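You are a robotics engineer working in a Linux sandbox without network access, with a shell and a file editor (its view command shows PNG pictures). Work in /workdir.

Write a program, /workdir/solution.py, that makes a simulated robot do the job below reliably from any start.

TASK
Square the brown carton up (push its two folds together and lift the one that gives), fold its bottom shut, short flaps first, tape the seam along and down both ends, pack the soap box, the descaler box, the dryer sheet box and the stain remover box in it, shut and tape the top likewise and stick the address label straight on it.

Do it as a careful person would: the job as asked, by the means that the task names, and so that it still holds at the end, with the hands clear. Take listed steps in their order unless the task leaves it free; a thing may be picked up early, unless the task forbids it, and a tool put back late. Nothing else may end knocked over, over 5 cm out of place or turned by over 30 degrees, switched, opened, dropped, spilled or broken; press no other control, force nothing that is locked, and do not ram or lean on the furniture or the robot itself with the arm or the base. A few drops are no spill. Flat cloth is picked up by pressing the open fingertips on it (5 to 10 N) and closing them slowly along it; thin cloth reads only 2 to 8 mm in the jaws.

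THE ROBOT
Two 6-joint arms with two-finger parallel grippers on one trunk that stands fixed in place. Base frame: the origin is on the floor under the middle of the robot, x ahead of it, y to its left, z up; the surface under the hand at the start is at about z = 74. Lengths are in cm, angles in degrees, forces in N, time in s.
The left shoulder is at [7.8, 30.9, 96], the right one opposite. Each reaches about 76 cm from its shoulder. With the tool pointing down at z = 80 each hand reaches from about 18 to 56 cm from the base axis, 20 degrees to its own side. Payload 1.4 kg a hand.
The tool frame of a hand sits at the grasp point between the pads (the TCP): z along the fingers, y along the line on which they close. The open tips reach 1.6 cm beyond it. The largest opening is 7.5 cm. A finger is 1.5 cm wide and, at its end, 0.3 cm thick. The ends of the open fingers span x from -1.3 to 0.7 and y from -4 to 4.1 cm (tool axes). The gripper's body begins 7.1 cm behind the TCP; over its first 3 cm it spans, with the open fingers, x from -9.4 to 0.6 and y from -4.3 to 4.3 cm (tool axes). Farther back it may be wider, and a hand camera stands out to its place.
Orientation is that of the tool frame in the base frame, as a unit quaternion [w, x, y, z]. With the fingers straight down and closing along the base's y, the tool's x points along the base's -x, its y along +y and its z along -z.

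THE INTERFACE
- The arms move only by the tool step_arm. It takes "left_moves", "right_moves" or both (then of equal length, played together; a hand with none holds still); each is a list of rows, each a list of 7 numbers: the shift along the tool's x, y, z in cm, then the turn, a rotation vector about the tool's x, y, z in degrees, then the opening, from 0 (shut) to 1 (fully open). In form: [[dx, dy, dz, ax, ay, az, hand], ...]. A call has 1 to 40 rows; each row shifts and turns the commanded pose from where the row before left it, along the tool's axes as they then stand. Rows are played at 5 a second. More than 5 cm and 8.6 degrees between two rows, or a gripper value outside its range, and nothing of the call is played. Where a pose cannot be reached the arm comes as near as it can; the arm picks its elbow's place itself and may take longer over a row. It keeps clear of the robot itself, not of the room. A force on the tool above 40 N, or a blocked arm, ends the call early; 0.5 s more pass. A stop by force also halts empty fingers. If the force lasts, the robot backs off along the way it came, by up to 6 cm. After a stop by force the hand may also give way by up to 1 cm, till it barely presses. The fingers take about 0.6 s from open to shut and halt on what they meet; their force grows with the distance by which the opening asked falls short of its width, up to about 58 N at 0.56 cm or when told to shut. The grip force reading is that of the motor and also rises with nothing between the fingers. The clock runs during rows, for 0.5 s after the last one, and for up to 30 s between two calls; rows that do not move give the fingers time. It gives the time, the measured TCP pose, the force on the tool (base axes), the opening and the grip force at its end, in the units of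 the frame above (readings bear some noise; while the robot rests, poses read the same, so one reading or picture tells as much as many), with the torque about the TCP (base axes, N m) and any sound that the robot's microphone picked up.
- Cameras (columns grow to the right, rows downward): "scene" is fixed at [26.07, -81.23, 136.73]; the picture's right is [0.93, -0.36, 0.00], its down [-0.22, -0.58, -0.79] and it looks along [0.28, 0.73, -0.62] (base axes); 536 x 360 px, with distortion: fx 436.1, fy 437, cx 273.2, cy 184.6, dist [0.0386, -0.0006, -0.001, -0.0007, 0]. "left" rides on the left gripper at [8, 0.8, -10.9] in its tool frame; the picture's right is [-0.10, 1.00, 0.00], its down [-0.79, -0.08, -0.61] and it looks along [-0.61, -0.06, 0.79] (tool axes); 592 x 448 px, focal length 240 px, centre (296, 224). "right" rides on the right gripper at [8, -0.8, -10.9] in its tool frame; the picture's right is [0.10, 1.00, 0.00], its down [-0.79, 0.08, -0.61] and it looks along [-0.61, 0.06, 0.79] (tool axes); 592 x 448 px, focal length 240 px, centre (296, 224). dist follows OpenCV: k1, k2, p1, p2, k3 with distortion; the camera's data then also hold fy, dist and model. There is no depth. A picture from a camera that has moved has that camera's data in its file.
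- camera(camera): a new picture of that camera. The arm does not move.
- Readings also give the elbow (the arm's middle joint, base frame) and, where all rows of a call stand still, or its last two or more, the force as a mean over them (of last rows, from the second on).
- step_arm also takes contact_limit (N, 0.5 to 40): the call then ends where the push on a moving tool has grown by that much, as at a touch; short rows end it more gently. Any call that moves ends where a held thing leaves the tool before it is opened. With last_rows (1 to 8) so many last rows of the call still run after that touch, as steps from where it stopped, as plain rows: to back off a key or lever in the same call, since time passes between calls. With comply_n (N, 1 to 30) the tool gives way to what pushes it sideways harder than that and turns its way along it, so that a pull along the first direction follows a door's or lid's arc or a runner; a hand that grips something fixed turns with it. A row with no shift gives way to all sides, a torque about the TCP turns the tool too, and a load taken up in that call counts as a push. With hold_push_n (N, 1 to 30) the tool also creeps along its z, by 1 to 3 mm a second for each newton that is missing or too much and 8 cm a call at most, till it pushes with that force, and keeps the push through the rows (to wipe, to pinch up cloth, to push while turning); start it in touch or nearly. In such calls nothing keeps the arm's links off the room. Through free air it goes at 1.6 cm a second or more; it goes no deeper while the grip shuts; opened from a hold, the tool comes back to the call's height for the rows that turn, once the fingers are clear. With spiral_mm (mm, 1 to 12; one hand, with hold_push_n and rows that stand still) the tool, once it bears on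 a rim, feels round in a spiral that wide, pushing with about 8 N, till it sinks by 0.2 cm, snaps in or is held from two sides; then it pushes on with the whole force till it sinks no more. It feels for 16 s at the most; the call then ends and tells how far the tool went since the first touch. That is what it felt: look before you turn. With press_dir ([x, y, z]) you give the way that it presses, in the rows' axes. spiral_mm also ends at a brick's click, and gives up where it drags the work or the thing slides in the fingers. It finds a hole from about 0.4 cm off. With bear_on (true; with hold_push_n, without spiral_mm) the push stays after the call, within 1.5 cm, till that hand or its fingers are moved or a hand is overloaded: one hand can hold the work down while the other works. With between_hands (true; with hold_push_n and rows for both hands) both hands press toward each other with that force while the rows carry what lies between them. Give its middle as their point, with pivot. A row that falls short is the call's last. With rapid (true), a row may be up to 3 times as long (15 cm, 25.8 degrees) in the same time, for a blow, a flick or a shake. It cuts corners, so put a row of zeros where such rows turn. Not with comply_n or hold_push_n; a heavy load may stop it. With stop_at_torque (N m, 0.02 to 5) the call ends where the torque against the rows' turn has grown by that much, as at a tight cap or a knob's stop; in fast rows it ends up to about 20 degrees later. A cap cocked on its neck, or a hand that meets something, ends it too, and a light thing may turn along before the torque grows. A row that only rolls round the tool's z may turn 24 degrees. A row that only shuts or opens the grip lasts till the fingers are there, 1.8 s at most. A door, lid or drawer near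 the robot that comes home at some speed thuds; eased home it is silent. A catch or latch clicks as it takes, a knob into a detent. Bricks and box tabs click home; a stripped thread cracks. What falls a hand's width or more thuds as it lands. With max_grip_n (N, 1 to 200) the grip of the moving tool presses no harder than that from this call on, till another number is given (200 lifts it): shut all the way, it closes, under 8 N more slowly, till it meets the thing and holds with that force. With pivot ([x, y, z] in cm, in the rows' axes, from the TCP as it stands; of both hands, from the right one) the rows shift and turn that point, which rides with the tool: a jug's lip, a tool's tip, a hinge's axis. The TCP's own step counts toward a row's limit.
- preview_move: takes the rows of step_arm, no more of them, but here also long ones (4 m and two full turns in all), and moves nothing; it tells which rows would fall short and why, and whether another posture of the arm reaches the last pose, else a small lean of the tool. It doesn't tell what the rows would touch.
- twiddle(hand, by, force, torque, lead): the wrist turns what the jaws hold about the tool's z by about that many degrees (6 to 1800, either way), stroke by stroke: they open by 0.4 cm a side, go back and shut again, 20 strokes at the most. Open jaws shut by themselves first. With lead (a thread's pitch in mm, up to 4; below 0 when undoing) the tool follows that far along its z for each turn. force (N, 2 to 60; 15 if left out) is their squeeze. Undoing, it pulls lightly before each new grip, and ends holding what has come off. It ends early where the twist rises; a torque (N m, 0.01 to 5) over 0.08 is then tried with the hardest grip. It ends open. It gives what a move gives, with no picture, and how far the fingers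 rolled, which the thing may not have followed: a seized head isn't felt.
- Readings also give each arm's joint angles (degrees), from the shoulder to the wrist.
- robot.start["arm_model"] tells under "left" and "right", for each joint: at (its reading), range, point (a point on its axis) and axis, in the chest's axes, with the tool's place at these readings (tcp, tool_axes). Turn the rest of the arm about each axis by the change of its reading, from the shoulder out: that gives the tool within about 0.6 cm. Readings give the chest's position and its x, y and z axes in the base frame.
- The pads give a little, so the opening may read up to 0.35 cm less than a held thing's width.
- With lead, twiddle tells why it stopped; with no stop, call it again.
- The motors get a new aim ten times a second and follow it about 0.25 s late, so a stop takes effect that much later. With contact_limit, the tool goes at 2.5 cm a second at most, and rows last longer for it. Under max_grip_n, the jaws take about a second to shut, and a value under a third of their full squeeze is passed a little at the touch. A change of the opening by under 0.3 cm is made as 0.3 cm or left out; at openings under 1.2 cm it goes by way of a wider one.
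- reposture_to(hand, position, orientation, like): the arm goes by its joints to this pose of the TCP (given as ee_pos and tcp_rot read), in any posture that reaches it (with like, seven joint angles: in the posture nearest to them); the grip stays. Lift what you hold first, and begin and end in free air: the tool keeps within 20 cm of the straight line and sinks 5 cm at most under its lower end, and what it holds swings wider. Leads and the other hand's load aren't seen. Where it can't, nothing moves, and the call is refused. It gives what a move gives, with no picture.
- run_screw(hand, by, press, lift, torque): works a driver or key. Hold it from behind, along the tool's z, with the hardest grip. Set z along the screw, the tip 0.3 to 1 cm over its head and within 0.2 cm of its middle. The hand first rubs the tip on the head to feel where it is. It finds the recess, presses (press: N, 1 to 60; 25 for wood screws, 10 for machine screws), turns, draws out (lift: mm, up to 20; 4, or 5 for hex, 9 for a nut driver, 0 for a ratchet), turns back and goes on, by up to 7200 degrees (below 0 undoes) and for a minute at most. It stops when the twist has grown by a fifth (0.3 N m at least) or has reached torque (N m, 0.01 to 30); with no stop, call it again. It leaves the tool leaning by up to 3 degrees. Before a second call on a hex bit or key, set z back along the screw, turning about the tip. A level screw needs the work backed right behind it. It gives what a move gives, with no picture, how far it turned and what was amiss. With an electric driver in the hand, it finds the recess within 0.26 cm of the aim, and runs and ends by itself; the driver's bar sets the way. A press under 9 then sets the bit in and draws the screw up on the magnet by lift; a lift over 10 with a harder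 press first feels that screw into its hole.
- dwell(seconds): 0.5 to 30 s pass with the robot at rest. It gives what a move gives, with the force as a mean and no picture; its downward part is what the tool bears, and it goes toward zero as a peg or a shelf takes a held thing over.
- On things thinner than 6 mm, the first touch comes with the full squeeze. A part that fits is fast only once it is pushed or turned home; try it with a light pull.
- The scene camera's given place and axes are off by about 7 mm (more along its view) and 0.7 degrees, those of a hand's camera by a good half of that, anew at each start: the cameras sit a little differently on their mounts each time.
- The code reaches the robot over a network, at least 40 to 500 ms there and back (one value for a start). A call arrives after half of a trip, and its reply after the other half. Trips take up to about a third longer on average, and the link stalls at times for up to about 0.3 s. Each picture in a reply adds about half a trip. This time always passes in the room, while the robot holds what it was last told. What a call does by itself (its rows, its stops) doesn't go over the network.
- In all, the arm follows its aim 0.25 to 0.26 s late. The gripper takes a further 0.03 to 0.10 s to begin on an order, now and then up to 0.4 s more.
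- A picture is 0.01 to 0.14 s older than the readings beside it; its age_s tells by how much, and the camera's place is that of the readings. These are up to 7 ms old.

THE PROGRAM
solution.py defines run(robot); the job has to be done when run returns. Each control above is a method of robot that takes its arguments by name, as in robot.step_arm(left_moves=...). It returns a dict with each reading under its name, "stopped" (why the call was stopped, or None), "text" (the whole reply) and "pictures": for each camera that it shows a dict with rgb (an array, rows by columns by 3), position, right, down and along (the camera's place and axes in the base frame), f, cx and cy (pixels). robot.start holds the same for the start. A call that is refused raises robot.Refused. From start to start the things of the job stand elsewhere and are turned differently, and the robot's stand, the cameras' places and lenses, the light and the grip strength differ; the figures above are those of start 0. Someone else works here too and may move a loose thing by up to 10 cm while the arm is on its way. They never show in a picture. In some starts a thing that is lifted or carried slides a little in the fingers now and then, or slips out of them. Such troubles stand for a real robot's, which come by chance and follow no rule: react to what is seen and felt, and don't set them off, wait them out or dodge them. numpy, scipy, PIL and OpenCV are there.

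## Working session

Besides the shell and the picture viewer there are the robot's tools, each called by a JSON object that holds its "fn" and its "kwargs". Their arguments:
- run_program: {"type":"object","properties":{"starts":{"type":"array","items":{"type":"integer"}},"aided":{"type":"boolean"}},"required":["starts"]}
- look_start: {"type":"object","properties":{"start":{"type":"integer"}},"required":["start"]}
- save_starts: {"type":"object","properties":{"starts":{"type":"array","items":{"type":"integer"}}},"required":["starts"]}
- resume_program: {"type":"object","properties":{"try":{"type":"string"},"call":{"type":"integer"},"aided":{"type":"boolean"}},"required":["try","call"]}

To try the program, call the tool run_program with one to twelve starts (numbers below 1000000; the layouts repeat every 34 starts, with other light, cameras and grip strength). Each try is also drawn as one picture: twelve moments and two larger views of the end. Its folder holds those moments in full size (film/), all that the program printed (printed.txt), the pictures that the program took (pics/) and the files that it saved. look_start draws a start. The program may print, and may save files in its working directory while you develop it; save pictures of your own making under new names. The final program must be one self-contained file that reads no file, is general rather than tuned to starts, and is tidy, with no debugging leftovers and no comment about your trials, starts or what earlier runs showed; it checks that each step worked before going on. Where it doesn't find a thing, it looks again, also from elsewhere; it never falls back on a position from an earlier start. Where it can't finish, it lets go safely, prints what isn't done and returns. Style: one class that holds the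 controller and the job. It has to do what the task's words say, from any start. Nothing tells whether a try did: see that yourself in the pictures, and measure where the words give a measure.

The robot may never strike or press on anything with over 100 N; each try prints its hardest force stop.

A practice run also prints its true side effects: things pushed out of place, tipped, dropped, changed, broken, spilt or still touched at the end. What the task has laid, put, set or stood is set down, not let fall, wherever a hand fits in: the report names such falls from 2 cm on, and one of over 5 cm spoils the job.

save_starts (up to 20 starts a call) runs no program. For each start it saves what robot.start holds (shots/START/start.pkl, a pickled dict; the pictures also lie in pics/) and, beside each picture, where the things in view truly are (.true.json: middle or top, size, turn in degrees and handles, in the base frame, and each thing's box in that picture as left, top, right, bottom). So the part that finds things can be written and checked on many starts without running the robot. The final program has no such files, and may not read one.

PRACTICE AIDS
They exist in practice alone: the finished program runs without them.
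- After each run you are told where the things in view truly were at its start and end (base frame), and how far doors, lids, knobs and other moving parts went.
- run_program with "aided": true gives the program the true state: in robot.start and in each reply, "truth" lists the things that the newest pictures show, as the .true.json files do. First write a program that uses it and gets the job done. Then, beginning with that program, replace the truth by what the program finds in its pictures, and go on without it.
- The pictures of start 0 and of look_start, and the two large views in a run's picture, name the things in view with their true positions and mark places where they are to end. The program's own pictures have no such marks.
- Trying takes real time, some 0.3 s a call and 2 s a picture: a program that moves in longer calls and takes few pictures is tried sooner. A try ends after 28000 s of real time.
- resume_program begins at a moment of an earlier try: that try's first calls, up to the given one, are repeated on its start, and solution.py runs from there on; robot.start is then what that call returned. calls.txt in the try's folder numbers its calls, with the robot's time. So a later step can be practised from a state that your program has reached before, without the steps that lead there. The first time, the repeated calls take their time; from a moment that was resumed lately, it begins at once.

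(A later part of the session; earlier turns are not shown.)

```bash
cd /workdir; cat src/a_base.py src/b_things.py src/c_control.py
```

```text
"""Set up a flat carton, tape its bottom, pack four boxes, tape its top and label it.

Lengths are in cm, angles in degrees and forces in N, all in the base frame.
"""
import re
from itertools import product
from types import SimpleNamespace

import cv2
import numpy as np
from scipy.linalg import block_diag
from scipy.spatial.transform import Rotation

X, Y, Z = np.eye(3)
ZERO, EMPTY = np.zeros(3), np.zeros((0, 4))
LEFT, RIGHT = 'left', 'right'
OTHER = {LEFT: RIGHT, RIGHT: LEFT}
TABLE = 74.0


def vec(*values):
    return np.array(values, float)


def norm(v):
    return np.linalg.norm(v, axis=-1)


def sin(deg):
    return np.sin(np.radians(deg))


def cos(deg):
    return np.cos(np.radians(deg))


def heading(v):
    return np.degrees(np.arctan2(v[1], v[0]))


def wrap(deg, period=360):
    return (deg + period / 2) % period - period / 2


def spin(rotvec):
    return cv2.Rodrigues(np.radians(np.asarray(rotvec, float)))[0]


def rot(axis, deg):
    return spin(axis * deg)


def turn_between(a, b):
    """Rotation vector from a to b, in the axes of a."""
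    return np.degrees(Rotation.from_matrix(a.T @ b).as_rotvec())


def down(yaw=0, tilt=0, roll=0):
    """Tool pointing down, tilted towards the heading yaw; without roll the camera is behind."""
    return rot(Z, yaw) @ rot(Y, 180 - tilt) @ rot(Z, roll)


# The arms. Joints: yaw, shoulder, elbow, wrist pitch, wrist swing, roll.
MOUNT = {LEFT: vec(6, 30, 96), RIGHT: vec(6, -30, 96)}
UPPER_ARM, FOREARM, ELBOW_OFFSET, WRIST = 26.4, 24.5, 6.0, 7.4
FLANGE = vec(4.4, 0, 16.62)
LOWEST, HIGHEST = vec(-148, -88, 25, -88, -88, -118), vec(148, 118, 175, 88, 88, 118)
STIFFNESS = vec(80, 80, 80, 10, 10, 10) * 100  # N cm per radian
MOST_LAG = (32, 15)  # turn and shift behind its aim at which an arm is not yet taken for blocked
TIP = vec(-0.3, 0, 1.6)
FINGER_BALLS = vec((-0.3, 0.2, 0.7, 1), (-0.9, 0.5, -1.5, 1.5), (-1.8, 0.9, -4, 2.3))
HAND_BALLS = vec((-2, 2.2, -8.3, 2.7), (-2, -2.2, -8.3, 2.7), (-7, 2.2, -8.3, 2.7), (-7, -2.2, -8.3, 2.7),
                 (-4.4, 0, -12.5, 3.5), (-4.4, 0, -16.6, 4), (1, 0, -11.6, 1.6), (4.5, 0, -11.6, 1.6),
                 (8.6, 0, -11.7, 2.4))
LINK_RADII = vec(4, 3.2, 4, 3.3, 3.3, 3.5, 4.5, 4, 4)
# What is learnt from pictures and touches: the offsets of the joints and of the cameras' mounts.
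OFFSETS = {LEFT: slice(0, 6), RIGHT: slice(6, 12)}
MOUNTS = {'scene': slice(12, 18), LEFT: slice(18, 24), RIGHT: slice(24, 30)}
ERRORS = vec(*(1.2, 2, 2.5, 2.5, 2.5, 1.5) * 2, *(0.5,) * 5, 0.9, *(0.3, 0.3, 0.3, 0.2, 0.2, 0.4) * 2)
TRUNK = [(vec(0, 0, 88.3), np.eye(3), vec(15.3, 40, 1.2))] + [(p - 3 * Z, np.eye(3), vec(5, 5, 4.5)) for p in MOUNT.values()]


def forward(hand, joints):
    """TCP position, tool axes and points along the links, for one posture or many."""
    q = np.moveaxis(np.asarray(joints, float), -1, 0)
    s, c = sin(q), cos(q)
    outward = np.stack([c[0], s[0], 0 * s[0]], -1)

    def ray(angle):
        return sin(angle)[..., None] * outward + cos(angle)[..., None] * Z

    forearm, pitch = ray(q[1] + q[2]), q[1] + q[2] + q[3]
    shoulder = MOUNT[hand] + 2 * outward
    elbow = shoulder + UPPER_ARM * ray(q[1])
    wrist = elbow + FOREARM * forearm + ELBOW_OFFSET * ray(q[1] + q[2] - 90)
    ahead, under, side = ray(pitch), ray(pitch + 90), np.stack([-s[0], c[0], 0 * s[0]], -1)
    swung = c[4, ..., None] * side + s[4, ..., None] * ahead
    axes = np.stack([c[5, ..., None] * under + s[5, ..., None] * swung, c[5, ..., None] * swung - s[5, ..., None] * under,
                     c[4, ..., None] * ahead - s[4, ..., None] * side], -1)
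    links = ([wrist + 3.7 * ahead, wrist + WRIST * ahead - 5.3 * under] + [wrist - d * forearm for d in (0, 7, 14, 21)]
             + [shoulder + t * (elbow - shoulder) for t in (1, 0.7, 0.4)])
    return wrist + WRIST * ahead + axes @ FLANGE, axes, np.stack(links, -2)


def inverse(hand, tcp, axes):
    """Joint angles for a TCP pose, and how far they stay inside their limits."""
    w = tcp - axes @ FLANGE - MOUNT[hand]
    yaw = heading(w)
    m = rot(Z, -yaw) @ axes
    pitch = (heading((m[2, 2], m[0, 2])) + 90) % 360 - 90
    out, up = np.hypot(w[0], w[1]) - 2 - WRIST * sin(pitch), w[2] - WRIST * cos(pitch)
    span, lower = np.hypot(out, up), np.hypot(FOREARM, ELBOW_OFFSET)
    bend = np.degrees(np.arccos(np.clip((span**2 - UPPER_ARM**2 - lower**2) / (2 * UPPER_ARM * lower), -1, 1)))
    shoulder = heading((up, out)) - heading((UPPER_ARM + lower * cos(bend), lower * sin(bend)))
    elbow = bend + heading((FOREARM, ELBOW_OFFSET))
    q = vec(yaw, shoulder, elbow, pitch - shoulder - elbow,
            -np.degrees(np.arcsin(np.clip(m[1, 2], -1, 1))), heading((m[1, 1], m[1, 0])))
    return q, min((q - LOWEST).min(), (HIGHEST - q).min()) - 5 * max(0, span - UPPER_ARM - lower)


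def jacobian(hand, joints, point=ZERO):
    """Turn of the tool and shift of a point on it, for a degree of each joint."""
    tcp, r, _ = forward(hand, np.vstack([joints, joints + 0.01 * np.eye(6)]))
    at = tcp + r @ point
    return np.vstack([Rotation.from_matrix(r[1:] @ r[0].T).as_rotvec(degrees=True).T, (at[1:] - at[0]).T]) / 0.01


def pushing(hand, p, axes, force, moment=ZERO, point=TIP, max_lag=30):
    """Aim at which the soft arm, with its point held at p, exerts this force and moment (N cm)."""
    q = inverse(hand, p - axes @ point, axes)[0]
    rates = jacobian(hand, q, point)
    lag = np.degrees(np.r_[moment, np.degrees(force)] @ rates / STIFFNESS)
    excess = max(1, np.abs(lag).max() / max_lag, norm(rates[:3] @ lag) / MOST_LAG[0], norm(rates[3:] @ lag) / MOST_LAG[1])
    tcp, r, _ = forward(hand, q + lag / excess)
    return tcp + r @ point, r


def box_distance(points, *boxes):
    """Distance of each point from the nearest of the boxes (centre, axes, half size)."""
    centres, axes, halves = map(np.array, zip(*boxes))
    d = np.abs(np.swapaxes(axes, 1, 2) @ (points.reshape(-1, 3).T - centres[..., None])) - halves[..., None]
    return (np.sqrt((np.maximum(d, 0)**2).sum(1)) + np.minimum(d.max(1), 0)).min(0).reshape(points.shape[:-1])


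# The carton: u along its long side, v along its short side, w along the tube.
HALF_LONG, HALF_SHORT, HALF_HIGH, FLAP, CARD = 10.65, 7.6, 5.05, 7.4, 0.35
CREASES = (10.5, 7.5)  # u and v of the upright creases, on the walls' inner faces
SHORT_HINGE, LID = 4.7, 0.6  # short flaps' hinges above the middle; shut flaps' top above those hinges
FLAT_SKEW = 88
OPEN, TENT, SHUT = (0, 0, 0, 0), (86, 86, 36, 44), (90, 90, 90, 90)  # flap angles: left, right, far, near
FOLD_YAW, TAPE_YAW = 90, 128
HOLD = 6.5  # u at which the left hand holds the long flaps shut

BOXES = {'soap box': vec(8.2, 5.0, 3.2), 'descaler box': vec(8.0, 4.8, 4.2),
         'dryer sheet box': vec(8.5, 5.2, 3.6), 'stain remover box': vec(7.5, 4.0, 3.6)}

# The tape gun, from a point on its handle: x towards the head, z up while it lies.
ROLLER, ROLL, GUN_MASS_CENTRE = vec(23.5, -3.3, 0), vec(13.2, 2.55, 0), vec(12, 1, 0)
GUN_WEIGHT, GUN_HEIGHT = 4.5, 2.9
HANDLE, HUB = (vec(1.25, 0, 0), vec(7.2, 1.1, 1.4)), (2.45, 3.75)
GUN_PARTS = {'handle': HANDLE, 'roll': (ROLL, vec(5.2, 5.2, 2.9)), 'roller': (vec(21, -1.5, 0), vec(4, 3.2, 2.9))}
GUN_BALLS = vec((-5, 0, 0, 2), (-1, 0, 0, 2), (6, 0, 0, 2), (*ROLL, 5.8), (19, -1, 0, 3), (*ROLLER, 2.7))
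GUN_GRIP = (vec(5.5, 0, -2), down(0, 20, 180))

LABEL = vec(11.4, 7.6, 0.1)
LABEL_HEIGHT, LABEL_SIDE = 7.5, 2.9
FEEDER = (vec(2.6, 0, -3.75), vec(5.9, 6, 3.75))  # from the label's middle, x away from its free end


def working_gun(yaw, lean):
    """Axes of the gun standing on its roller, its handle leaning towards the heading yaw."""
    return rot(Z, yaw) @ rot(Y, lean) @ np.column_stack([-Z, -X, Y])



PARKED = {LEFT: (vec(25, 48, 98), down(35, 10)), RIGHT: (vec(22, -55, 99), down(-55, 15))}
BOX_GRIP, FLOOR = 25, 0.8
GRID = vec(*[[(x, y, TABLE) for y in range(-72, 51)] for x in range(12, 91)])
FOOT = vec(*[(x, y, 0) for x in (-1, -0.5, 0, 0.5, 1) for y in (-1, 0, 1)])

class Packer:
    def __init__(self, robot):
        self.robot = robot
        self.reading = robot.start
        self.errors = SimpleNamespace(mean=np.zeros(30), spread=np.diag(ERRORS**2))
        self.command = {hand: (*self.read_pose(hand), 1.0) for hand in OTHER}
        self.load = {hand: EMPTY for hand in OTHER}  # balls round what a hand holds
        self.obstacles = {}
        self.sizes = dict(BOXES)  # length, width and height as the boxes lie
        self.casts = {}
        self.random = np.random.default_rng(0)
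        for hand in OTHER:  # the offsets turn the tool much more than they shift it
            links = np.zeros((3, 30))
            links[:, OFFSETS[hand]] = jacobian(hand, inverse(hand, vec(40, MOUNT[hand][1] / 2, 86), down())[0])[3:]
            self.learn(links, np.full(3, 0.5), ZERO)

    # ------------------------------------------------------------------ moving

    def learn(self, links, play, value, doubt=0):
        """Take in that links @ errors, but for some play, has this value."""
        mean, spread = self.errors.mean, self.errors.spread
        expected = links @ spread @ links.T + np.diag(play**2)
        gain = spread @ links.T @ np.linalg.inv(expected)
        self.errors = SimpleNamespace(mean=mean + gain @ (value - links @ mean),
                                      spread=spread + gain @ (doubt - expected) @ gain.T + 0.0003 * np.diag(ERRORS**2))

    def correct(self, hand, tcp, axes, sign=1):
        """The true pose that goes with a read one or, with sign -1, the other way round."""
        q = inverse(hand, tcp, axes)[0]
        (p0, p1), (r0, r1), _ = forward(hand, [q, q + sign * self.errors.mean[OFFSETS[hand]]])
        return tcp + p1 - p0, r1 @ r0.T @ axes

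    def read_pose(self, hand):
        w, x, y, z = self.reading[hand + '_tcp_rot']
        return vec(*self.reading[hand + '_ee_pos']), Rotation.from_quat([x, y, z, w]).as_matrix()

    def pose(self, hand):
        return self.correct(hand, *self.read_pose(hand))

    def aim(self, hand, point=TIP):
        """Where the point is told to be, with the tool's axes and opening."""
        tcp, axes = self.correct(hand, *self.command[hand][:2])
        return tcp + axes @ point, axes, self.command[hand][2]

    def tip(self, hand, point=TIP):
        tcp, axes = self.pose(hand)
        return tcp + axes @ point

    def gap(self, hand):
        return self.reading[hand + '_finger_gap']

    def force(self, hand):
        return vec(*self.reading[hand + '_force'])

    def play(self, paths, **options):
        """Play lists of (tcp, axes, opening), one entry a row. False if the robot was stopped."""
        first = 0
        while first < len(next(iter(paths.values()))):
            poses = {hand: [self.command[hand]] + path[first:first + 40] for hand, path in paths.items()}
            rows = {hand + '_moves': [np.r_[a[1].T @ (b[0] - a[0]), turn_between(a[1], b[1]), np.clip(b[2], 0, 1)].tolist()
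                                      for a, b in zip(way, way[1:])] for hand, way in poses.items()}
            self.reading = self.robot.step_arm(**rows, **options)
            ended = re.search(r'(?:stopped in|as far as the arm can:) row (\d+)', self.reading['text'])
            played = int(ended[1]) if ended else 40
            first += played
            for hand, way in poses.items():
                self.command[hand] = way[min(played, len(way) - 1)]
            if self.reading['stopped']:
                for hand in OTHER:
                    self.command[hand] = (*self.read_pose(hand), self.command[hand][2])
                    if len(self.load[hand]) and f'({hand} hand): the held thing left' in self.reading['stopped']:
                        self.load[hand] = EMPTY
                        raise RuntimeError(f'the {hand} hand lost what it held')
                return False
        return True

    def move(self, left=None, right=None, step=3, turn=7, wait=0, point=TIP, **options):
        """Straight moves through waypoints (place of the point, axes, opening); None keeps a part."""
        ways = {hand: way if isinstance(way, list) else [way]
                for hand, way in ((LEFT, left), (RIGHT, right)) if way is not None}
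        paths, wanted = {hand: [] for hand in ways}, {hand: self.aim(hand, point) for hand in ways}
        for index in range(max(map(len, ways.values()))):
            legs = {}
            for hand, way in ways.items():
                p, axes, opening = wanted[hand] = [old if new is None else new for new, old in
                                                   zip((*way[min(index, len(way) - 1)], None, None), wanted[hand])]
                p0, r0, g0 = (paths[hand] or [self.command[hand]])[-1]
                p1, r1 = self.correct(hand, p - axes @ point, axes, -1)
                legs[hand] = p0 + r0 @ point, p1 + r1 @ point - p0 - r0 @ point, r0, turn_between(r0, r1), g0, opening - g0
            count = max(max(norm(shift) / step, norm(rotvec) / turn, (norm(shift) + np.radians(norm(rotvec)) * norm(point)) / 4.9, 1)
                        for _, shift, _, rotvec, _, _ in legs.values())
            for hand, (p, shift, axes, rotvec, opening, widening) in legs.items():
                for t in np.linspace(0, 1, int(np.ceil(count - 1e-6)) + 1)[1:]:
                    turned = axes @ spin(rotvec * t)
                    paths[hand].append((p + shift * t - turned @ point, turned, opening + widening * t))
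        return self.play({hand: path + path[-1:] * wait for hand, path in paths.items()}, **options)

    def reach(self, hand, *way, step=1.5, free=1):
        """Go through the waypoints, making good at each what the friction of the joints leaves."""
        lag = ZERO
        for p, *rest in way:
            for attempt in range(3):
                self.move(**{hand: (p + lag, *rest)}, step=step, turn=4.5 * step, wait=1)
                error = (p - self.tip(hand)) * free
                if norm(error) < 0.5:
                    break
                lag = np.clip(lag + 0.8 * error, -3, 3)

    def grip(self, hand, opening, **options):
        return self.move(**{hand: (None, None, opening)}, wait=2, **options)

    def feel_table(self, hand):
        """Learn the hand's height from a fingertip that is pressed on the table."""
        tcp, axes = self.read_pose(hand)
        corner = min((vec(x, side * (self.gap(hand) / 2 + 0.3), TIP[2]) for x in (-1, 0.6) for side in (-1, 1)), key=lambda c: axes[2] @ c)
        links = np.zeros((1, 30))
        links[0, OFFSETS[hand]] = jacobian(hand, inverse(hand, tcp, axes)[0], corner)[5]
        height = self.tip(hand, corner)[2]
        self.trace(f'table {hand} {height - TABLE:.2f} lag {height - self.aim(hand, corner)[0][2]:.2f}')
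        if height - self.aim(hand, corner)[0][2] > 0.6 and abs(height - TABLE) < 1.2:
            self.learn(links, vec(0.12), vec(TABLE - tcp[2] - axes[2] @ corner))

    def balls(self, hand, joints, opening):
        """Centres and radii of balls that cover the arm, the hand and its load."""
        fingers = FINGER_BALLS + vec(0, 3.75 * opening, 0, 0)
        tool = np.vstack([fingers, fingers * vec(1, -1, 1, 1), HAND_BALLS, self.load[hand]])
        tcp, axes, links = forward(hand, joints)
        centres = tcp[..., None, :] + tool[:, :3] @ np.swapaxes(axes, -1, -2)
        return np.concatenate([centres, links], -2), np.r_[tool[:, 3], LINK_RADII]

    def posture(self, hand, p, axes, point=TIP):
        """The joint angles that bring the point to p, and how far the motors then are from their limits."""
        q, margin = inverse(hand, p - axes @ point, axes)
        read = q - self.errors.mean[OFFSETS[hand]]
        return q, margin + min((read - LOWEST).min(), (HIGHEST - read).min()) - min((q - LOWEST).min(), (HIGHEST - q).min())

    def joints(self, hand):
        return inverse(hand, *self.command[hand][:2])[0] + self.errors.mean[OFFSETS[hand]]

    def clearance(self, hand, joints, opening, ignore=()):
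        """Distance of the arm in these postures from everything known."""
        centres, radii = self.balls(hand, joints, opening)
        room = np.full(centres.shape[:-1], 20.0)
        if 'arm' not in ignore:
            other, other_radii = self.balls(OTHER[hand], self.joints(OTHER[hand]), self.command[OTHER[hand]][2])
            flat = centres.reshape(-1, 3)
            squares = (flat**2).sum(1)[:, None] + (other**2).sum(1) - 2 * flat @ other.T
            room = (np.sqrt(np.maximum(squares, 0)) - other_radii).min(1).reshape(room.shape) - 1.5
        if 'table' not in ignore:
            room = np.minimum(room, centres[..., 2] - TABLE)
        room = np.minimum(room, box_distance(centres, *TRUNK, *[box for name, box in self.obstacles.items() if name not in ignore]))
        return (room - radii).min(-1)

    def route(self, hand, goal, opening):
        """Joint corners of a short way to the goal posture that keeps clear of things, or None."""
        start = self.joints(hand)
        weight = vec(1, 1, 1, 0.5, 0.4, 0.25)
        allowed = min(1.5, self.clearance(hand, np.array([start, goal]), opening).min() - 0.4)

        def rate(vias):
            ends = np.broadcast_to([start, goal], (len(vias), 2, 6))
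            corners = np.concatenate([ends[:, :1], vias, ends[:, 1:]], 1)
            legs = np.diff(corners, axis=1)
            lengths = norm(legs * weight)
            samples = corners[:, :-1, None] + legs[:, :, None] * np.linspace(0, 1, 13)[1:, None]
            room = self.clearance(hand, samples.reshape(-1, 6), opening).reshape(samples.shape[:3])
            nearness = (np.maximum(3.5 - room, 0).mean(2) * lengths).sum(1)
            worst, top = room.min((1, 2)), forward(hand, corners)[0][..., 2].max(1)
            return lengths.sum(1) + 3 * nearness + 150 * np.maximum(allowed - worst, 0) + 4 * top * bool(len(self.load[hand])), worst

        best = start + (goal - start) * vec(0.25, 0.5, 0.75)[:, None]
        (cost,), (worst,) = rate(best[None])
        for attempt in range(24):
            if worst > 3 or (attempt >= 8 and worst >= allowed):
                break
            spread = (20, 14, 10, 7, 5, 12, 4, 3)[attempt % 8] / weight
            noise = self.random.normal(size=(50, 3, 6)) * 0.5 + self.random.normal(size=(50, 1, 6)) * 0.7
            vias = np.clip(best + noise * spread * self.random.random((50, 3, 1)), LOWEST + 7, HIGHEST - 7)
            costs, worsts = rate(vias)
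            i = costs.argmin()
            if costs[i] < cost:
                best, cost, worst = vias[i], costs[i], worsts[i]
        return np.vstack([start, best, goal]) if worst >= allowed else None

    def travel(self, hand, p, axes, opening=None, point=TIP, speed=1.0):
        """Go through free air to a pose, round whatever is in the way."""
        opening = self.command[hand][2] if opening is None else opening
        goal, margin = self.posture(hand, p, axes, point)
        corners = self.route(hand, goal, max(opening, self.command[hand][2])) if margin > -3 else None
        if corners is None:
            raise RuntimeError(f'the {hand} arm has no clear way to {np.round(p)}')
        fine = np.vstack([corners[0]] + [np.linspace(a, b, 40)[1:] for a, b in zip(corners, corners[1:])])
        tcp, r, _ = forward(hand, fine)
        turned = np.degrees(Rotation.from_matrix(np.swapaxes(r[:-1], 1, 2) @ r[1:]).magnitude())
        rows = np.r_[0, np.cumsum(np.maximum(norm(np.diff(tcp, axis=0)) / 4.2, turned / 7.8) / speed + 1e-6)]
        picks = np.linspace(0, rows[-1], int(rows[-1]) + 2)[1:]
        tcp, r, _ = forward(hand, np.column_stack([np.interp(picks, rows, joint) for joint in fine.T]))
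        if not self.move(**{hand: [(*pose, opening) for pose in zip(tcp, r)]}, step=4.9, turn=8.5, point=ZERO):
            raise RuntimeError(f'the {hand} arm was stopped on its way')
```

```bash
cd /workdir; cat src/d_vision.py
```

```text
    # ------------------------------------------------------------------ looking

    def view(self, camera, picture):
        """A picture with its colours, its camera and the part of it that the robot leaves open."""
        logs = np.log(cv2.GaussianBlur(np.asarray(picture['rgb'], np.float32), (0, 0), 0.7) + 6)
        view = SimpleNamespace(
            camera=camera, light=logs.mean(-1), evidence={}, position=vec(*picture['position']),
            axes=np.column_stack([picture['right'], picture['down'], picture['along']]),
            focal=vec(picture['f'], picture.get('fy', picture['f'])), middle=vec(picture['cx'], picture['cy']) - 0.5,
            bulge=picture.get('dist', [0])[0], links=np.zeros((6, 30)), play=np.repeat((0.05, 0.03), 3))
        view.pivot = view.position
        if camera != 'scene':
            tcp, axes = self.read_pose(camera)
            view.pivot, view.play = tcp, np.repeat((0.4, 0.15), 3)
            view.links[:, OFFSETS[camera]] = jacobian(camera, inverse(camera, tcp, axes)[0])
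        swing = np.radians(np.cross(view.axes.T, view.pivot - view.position).T)
        view.links[:, MOUNTS[camera]] = np.block([[view.axes, np.zeros((3, 3))], [swing, view.axes]])
        view.nudge = view.links @ self.errors.mean

        tint = logs[..., [0, 2]] - logs[..., 1:2]
        table = project(view, GRID[22:52, 17:108].reshape(-1, 3))
        samples = np.column_stack([sample(np.ascontiguousarray(plane), table) for plane in (tint[..., 0], tint[..., 1], view.light)])
        samples = samples[(norm(samples[:, :2] - TABLE_TINT - self.casts.get(camera, 0)) < 0.11) & (samples[:, 2] > 4)]
        if len(samples) > 200:
            self.casts.setdefault(camera, np.median(samples[:, :2], 0) - TABLE_TINT)
        view.level = np.median(samples[:, 2]) if len(samples) > 30 else 4.75
        tint = tint - self.casts.get(camera, 0)
        view.saturation, view.hue = norm(tint), heading(np.moveaxis(tint, -1, 0))

        solids = []
        for hand in OTHER:
            tcp, axes = self.pose(hand)
            if hand == camera:
                finger = FINGER + Y * self.gap(hand) / 2
                solids += [tcp + part @ axes.T for part in (finger, finger * vec(1, -1, 1), PALM)]
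                continue
            for centre, radius in zip(*self.balls(hand, inverse(hand, tcp, axes)[0], self.gap(hand) / 7.5)):
                if (centre - view.position) @ view.axes[:, 2] > radius:
                    solids.append(centre + (radius + 1) * RING @ view.axes.T)
        view.open = 1 - cv2.dilate(cover(view, solids), np.ones((9, 9)))
        return view

    def look(self, *cameras):
        return [self.view(camera, self.robot.camera(camera=camera)['pictures'][camera]) for camera in cameras]

    def go_and_look(self, hand, attempt=0, tilt=45, distance=22, height=101):
        """Bring a free hand to where its camera sees its own end of the carton; each attempt tries another side."""
        target = self.centre
        facing = (heading(self.axes[:, 0]) - 40 if hand == RIGHT else heading(target - MOUNT[hand]) - 15) + (0, -25, 20)[attempt % 3]
        options = [(0.05 * abs(turn) + 0.1 * abs(nearer),
                    (vec(*target[:2], height) - rot(Z, facing + turn) @ X * (distance - nearer), down(facing + turn, tilt - nearer)))
                   for turn in range(-60, 61, 15) for nearer in (0, 6, -6, -12)]
        pose = self.choose(hand, options, lambda pose: [(*pose, 1)], room=3)
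        if pose is not None and norm(self.tip(hand) - pose[0]) > 2:
            self.travel(hand, *pose, 1)

    def look_round(self, attempt=0):
        """Pictures of the whole table, from both hands and from the scene camera."""
        views = []
        for places, tilt in (({RIGHT: -45, LEFT: 3}, 24), ({LEFT: 24, RIGHT: -18}, 38)):
            for hand, y in places.items():
                y += (0, 7, -7)[attempt % 3]
                self.travel(hand, vec(26 + tilt / 6 + 3 * attempt, y, 103), down((y - MOUNT[hand][1]) / 4, tilt), 1)
            views += self.look(LEFT, RIGHT, 'scene')
        return views

    def trust(self, fit, least):
        """Whether enough of a fit's outline was found. A good fit also tells how the cameras sit."""
        if fit and fit.found > 0.7:
            self.learn(*fit.lesson)
        return bool(fit) and fit.found > least

    def seek(self, views, colour, shapes, height, side, yaws):
        """Find a thing anywhere on the table: the best fit of its shapes round the patches of its colour."""
        def patches(view, colour, width):
            picture = (share(view, colour) * view.open).astype(np.float32)
            return cv2.GaussianBlur(sample(picture, project(view, GRID + Z * height)), (0, 0), width)

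        maps = [patches(view, colour, side / 2.5) for view in views]
        if colour in COMPANIONS:
            maps = [np.sqrt(own * patches(view, COMPANIONS[colour], 4)) for own, view in zip(maps, views)]
        density, fits = np.mean(maps, 0) * self.on_table, []
        for attempt in range(4):
            cell = np.unravel_index(density.argmax(), density.shape)
            if density[cell] < 0.01 or any(fit.found > 0.6 for fit in fits):
                break
            density = density * (norm(GRID - GRID[cell]) > side + 1)
            for variant, shape in enumerate(shapes):
                fits.append(locate(views, self.errors, colour, shape, [vec(*GRID[cell][:2], yaw) for yaw in yaws], (5, 5, 20), min(10, side)))
                fits[-1].variant = variant
        return max(fits, key=lambda fit: fit.found, default=None)

    def find(self, what, views, *wanted, least=0.4):
        """Seek a thing in these pictures and then in new ones, from other places."""
        for attempt in range(3):
            fit = self.seek(views if views and not attempt else self.look_round(attempt), *wanted)
            if self.trust(fit, least):
                return fit
        raise RuntimeError(f'the {what} was not found')

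    def find_flat_carton(self, views=None):
        self.set_carton(vec(45, 0, 0), rot(Z, 90) @ rot(X, -90), FLAT_SKEW, OPEN, OPEN)
        shape = [lambda values: self.carton_shape((*values, FLAT_SKEW, 0, 0))]
        self.take_carton_pose(*self.find('flat carton', views, 'carton', shape, 0.5, 18, range(40, 141, 10), least=0.55).values, FLAT_SKEW)

    def find_gun(self, views=None):
        self.set_gun(*self.find('tape gun', views, 'gun', [gun_shape], 5, 6, range(-30, 91 if views else 330, 8), least=0.5).values)

    def find_box(self, name, views=None):
        sizes = [BOXES[name][order] for order in ([[0, 1, 2]] if views else [[0, 1, 2], [0, 2, 1], [1, 2, 0]])]
        fit = self.find(name, views, name, [lying(size) for size in sizes], 2, 5, range(0, 180, 20), least=0.45)
        self.set_box(name, fit.values, fit.values[2], sizes[fit.variant])

    def find_label(self, views=None):
        self.set_label(*self.find('label', views, 'label', [label_shape], LABEL_HEIGHT, 7, range(-45, 46, 15)).values)

    def bare_table(self, views):
        return np.max([sample(evidence(view, 'table'), project(view, GRID)) for view in views], 0) > 0.5

    def survey(self):
        """Find the table, the things of the job and what else stands about."""
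        first = [self.view(camera, picture) for camera, picture in self.robot.start['pictures'].items()]
        views = self.look_round()
        bare = cv2.morphologyEx(self.bare_table(views).astype(np.uint8), cv2.MORPH_OPEN, np.ones((5, 5)))
        outlines = cv2.findContours(bare, cv2.RETR_EXTERNAL, cv2.CHAIN_APPROX_SIMPLE)[0]
        corners = np.vstack([part for part in outlines if cv2.contourArea(part) > 100])
        self.on_table = cv2.fillConvexPoly(0 * bare, cv2.convexHull(corners), 1)
        self.find_flat_carton(views)
        self.find_gun(views)
        self.find_label(views)
        for name in BOXES:
            self.find_box(name, views)
        for view in first + views:
            view.nudge = view.links @ self.errors.mean
        things = [block(centre, axes, half + 1.5) for centre, axes, half in self.obstacles.values()]
        xs, ys, bare = GRID[:, 0, 0], GRID[0, :, 1], self.bare_table(first + views)
        strange = ~bare & (np.max([sample(view.open * (1 - cover(view, things)), project(view, GRID)) for view in views], 0) > 0.9)
        middle = np.abs(ys + 15) < 42
        self.table_edge = xs[(bare[:, middle].mean(1) > 0.35).argmax()]
        back = min(xs[(xs > self.table_edge + 30) & (strange[:, middle].sum(1) > 18)], default=xs[-1])
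        left = min(ys[(ys > 20) & (strange[(xs > self.table_edge + 3) & (xs < back - 4)].sum(0) > 2)], default=ys[-1])
        self.obstacles['back'] = (vec(back + 20, 0, TABLE), np.eye(3), vec(20, 100, 27))
        self.obstacles['left'] = (vec(self.table_edge + 30, left + 20, TABLE), np.eye(3), vec(30, 20, 7))
        self.gun_home = self.gun
        self.choose_spot()

    def carton_shape(self, values):
        """Walls and flaps of the carton, from its place, heading, skew and the upper long flaps' angles."""
        x, y, yaw, skew, far, near = values
        across, plates = rot(Z, -skew) @ Y, []
        long, short = CREASES
        walls = [(X * long, across, short, SHORT_HINGE), (-X * long, -across, short, SHORT_HINGE),
                 (-across * short, X, long, HALF_HIGH), (across * short, -X, long, HALF_HIGH)]
        for (middle, along, half, hinge), upper, lower in zip(walls, (*self.upper[:2], far, near), self.lower):
            inward = vec(-along[1], along[0], 0)
            plates.append(block(middle - inward * CARD / 2, np.column_stack([along, inward, Z]), vec(half, CARD / 2, hinge)))
            for end, angle in ((1, upper), (-1, lower)):
                ray, inner = (inward * sin(a) + end * Z * cos(a) for a in (angle, angle + 90))
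                plates.append(block(middle + end * Z * hinge + (ray * FLAP - inner * CARD) / 2,
                                    np.column_stack([along, inner, ray]), vec(half - 0.25, CARD / 2, FLAP / 2)))
        centre, axes = self.carton_pose(x, y, yaw, skew)
        return [centre + plate @ axes.T for plate in plates]

    def carton_pose(self, x, y, yaw, skew):
        """Centre and axes of the carton, resting on the table the way it does."""
        if self.axes[2, 2] < 0.5:
            height = CARD + CREASES[1] * cos(skew)
        else:
            height = HALF_HIGH + (CARD if self.lower == SHUT else FLAP)
        return vec(x, y, TABLE + height), rot(Z, yaw - heading(self.axes[:, 0])) @ self.axes

    def take_carton_pose(self, x, y, yaw, skew):
        self.set_carton(*self.carton_pose(x, y, yaw, skew), skew)

    def fit_carton(self, views, radius, skews=(0,), flaps=None):
        yaw = heading(self.axes[:, 0])
        guesses = [vec(*self.centre[:2], yaw + turn, self.skew + skew, *angles)
                   for turn in ((0, -12, 12, -24, 24) if radius > 5 else (0,)) for skew in skews for angles in flaps or [self.upper[2:]]]
        loose = 12 if 10 < self.upper[2] < 80 or flaps else 3
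        skew = 0.1 if self.skew == FLAT_SKEW else 2 if max(self.upper + self.lower) > 60 else 10
        return locate(views, self.errors, 'carton', self.carton_shape, guesses, (4, 4, 10, skew, loose, loose), radius)

    def look_at_carton(self, hands=(LEFT, RIGHT), attempt=0):
        for hand in hands:
            self.go_and_look(hand, attempt)
        return self.look('scene', *hands)

    def see_carton(self, hands=(LEFT, RIGHT), skews=(0,), flaps=None):
        """Find the carton about where it is expected. Returns the views that show it."""
        for attempt in range(3):
            views = self.look_at_carton(hands, attempt)
            for radius in (4, 12):
                fit = self.fit_carton(views, radius, skews, flaps)
                if self.trust(fit, 0.6):
                    self.take_carton_pose(*fit.values[:4])
                    if flaps or 10 < self.upper[2] < 80:
                        self.set_carton(upper=SHUT if fit.values[4:].min() > 70 else (*TENT[:2], *fit.values[4:]))
                    return fit.views
        raise RuntimeError('the carton is not standing as it should')

    def see_how_it_lies(self):
        """Find the carton with one end taped, whether it stands or lies; the tape tells which end that is."""
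        centre, frame = self.centre, self.axes
        for attempt in range(3):
            views, results = self.look_at_carton(attempt=attempt), []
            for pitch, ends in product((0, -90), ((OPEN, SHUT), (SHUT, OPEN))):
                self.set_carton(centre, frame @ rot(X, pitch), 0, *ends)
                fit = self.fit_carton(views, 8)
                self.take_carton_pose(*fit.values[:4])
                legs = self.tape_found(fit.views, 1 if self.upper == SHUT else -1)[1:]
                results.append((fit.found + 0.15 * (sum(legs) + (not results)), fit, (self.centre, self.axes, self.skew, *ends)))
                self.trace(f'lies {pitch} {ends[0][0]} q{fit.found:.2f} {vec(*legs)}')
                if results[-1][0] > 1.05:
                    break
            score, fit, state = max(results, key=lambda result: result[0])
            self.set_carton(*state)
            if score > 0.75 and self.trust(fit, 0.6):
                return
        raise RuntimeError('the carton is not standing as it should')

    def tape_found(self, views, end=1):
        """Shares of the seam and of the left and right leg, at this end of the carton, on which tape shows."""
        strips = [(Z * end, [vec(u, 0, end * (HALF_HIGH + 0.3)) for u in np.linspace(-9.5, 9.5, 14)])]
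        strips += [(X * side, [vec(side * (HALF_LONG + 0.2), 0, end * (HALF_HIGH - w)) for w in (0.6, 1.2, 1.8, 2.4, 3)]) for side in (1, -1)]
        shares = []
        for normal, strip in strips:
            points = self.centre + (vec(*strip)[:, None] + vec(-0.8, 0.8, -5.5, 5.5)[:, None] * Y) @ self.axes.T
            taped = np.zeros(len(strip), bool)
            for view in views:
                sight = view.position - points.mean((0, 1))
                if sight @ self.axes @ normal > 0.15 * norm(sight):
                    colour, free = (sample(np.float32(plane), project(view, points)) for plane in (view.saturation, view.open))
                    taped |= (free.min(1) > 0.9) & (colour[:, :2].min(1) > max(0.5, np.median(colour[:, 2:]) + 0.1))
            shares.append(taped.mean())
        return shares

    def glance(self, *cameras):
        """Update the carton's pose from where the cameras happen to be. False if they do not show it."""
        fit = self.fit_carton(self.look(*cameras, 'scene'), 4)
        if not self.trust(fit, 0.6):
            return False
        self.take_carton_pose(*fit.values[:4])
        return True

    def see_seam(self):
        """Whether both long flaps lie flat under the left hand: no card shows where they would stand."""
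        fit = self.fit_carton(self.look(LEFT, 'scene'), 3, flaps=[(90, 90), (45, 75), (75, 46)])
        if fit.found < 0.55:
            return False
        self.take_carton_pose(*fit.values[:4])
        view, standing = fit.views[0], False
        beside = view.open * (1 - cv2.dilate(cover(view, self.carton_shape((*fit.values[:4], 90, 90))), np.ones((9, 9))))
        for side in (-1, 1):
            pixels = project(view, vec(*[self.at(u, side * (HALF_SHORT - r * sin(a)), LID + r * cos(a))
                                         for a in (46, 54) for u in range(-4, 11) for r in range(1, 7)]))
            card = sample(np.float32(share(view, 'carton')), pixels)[sample(beside, pixels) > 0.9]
            standing |= card.sum() > 0.75 * len(card) + 1
        self.set_carton(upper=TENT if standing else SHUT)
        return not standing

    def see_again(self, hand, colour, shape, values, least):
        """Place and heading of a thing that the hand is about to take, or None if it is not there."""
        views = self.look(hand, 'scene')
        for radius, turns in ((3, (0,)), (12, range(-45, 46, 15))):
            fit = locate(views, self.errors, colour, shape, [vec(*values) + turn * Z for turn in turns], (3, 3, 15), radius)
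            if fit.doubt[:2].max() < 1 and self.trust(fit, least):
                return fit.values
        return None

    def see_gun(self):
        values = self.see_again(RIGHT, 'gun', gun_shape, self.gun, 0.5)
        if values is None:
            self.free_hands()
            self.find_gun()
        else:
            self.set_gun(*values)

    def see_box(self, hand, name):
        centre, axes, _ = self.obstacles[name]
        values = self.see_again(hand, name, lying(self.sizes[name]), (*centre[:2], heading(axes[:, 0])), 0.5)
        if values is None:
            self.find_box(name)
        else:
            self.set_box(name, values, values[2])

    def see_label(self):
        values = self.see_again(LEFT, 'label', label_shape, (*self.label[0][:2], self.label[1]), 0.45)
        if values is None:
            self.find_label()
        else:
            self.set_label(*values)
```

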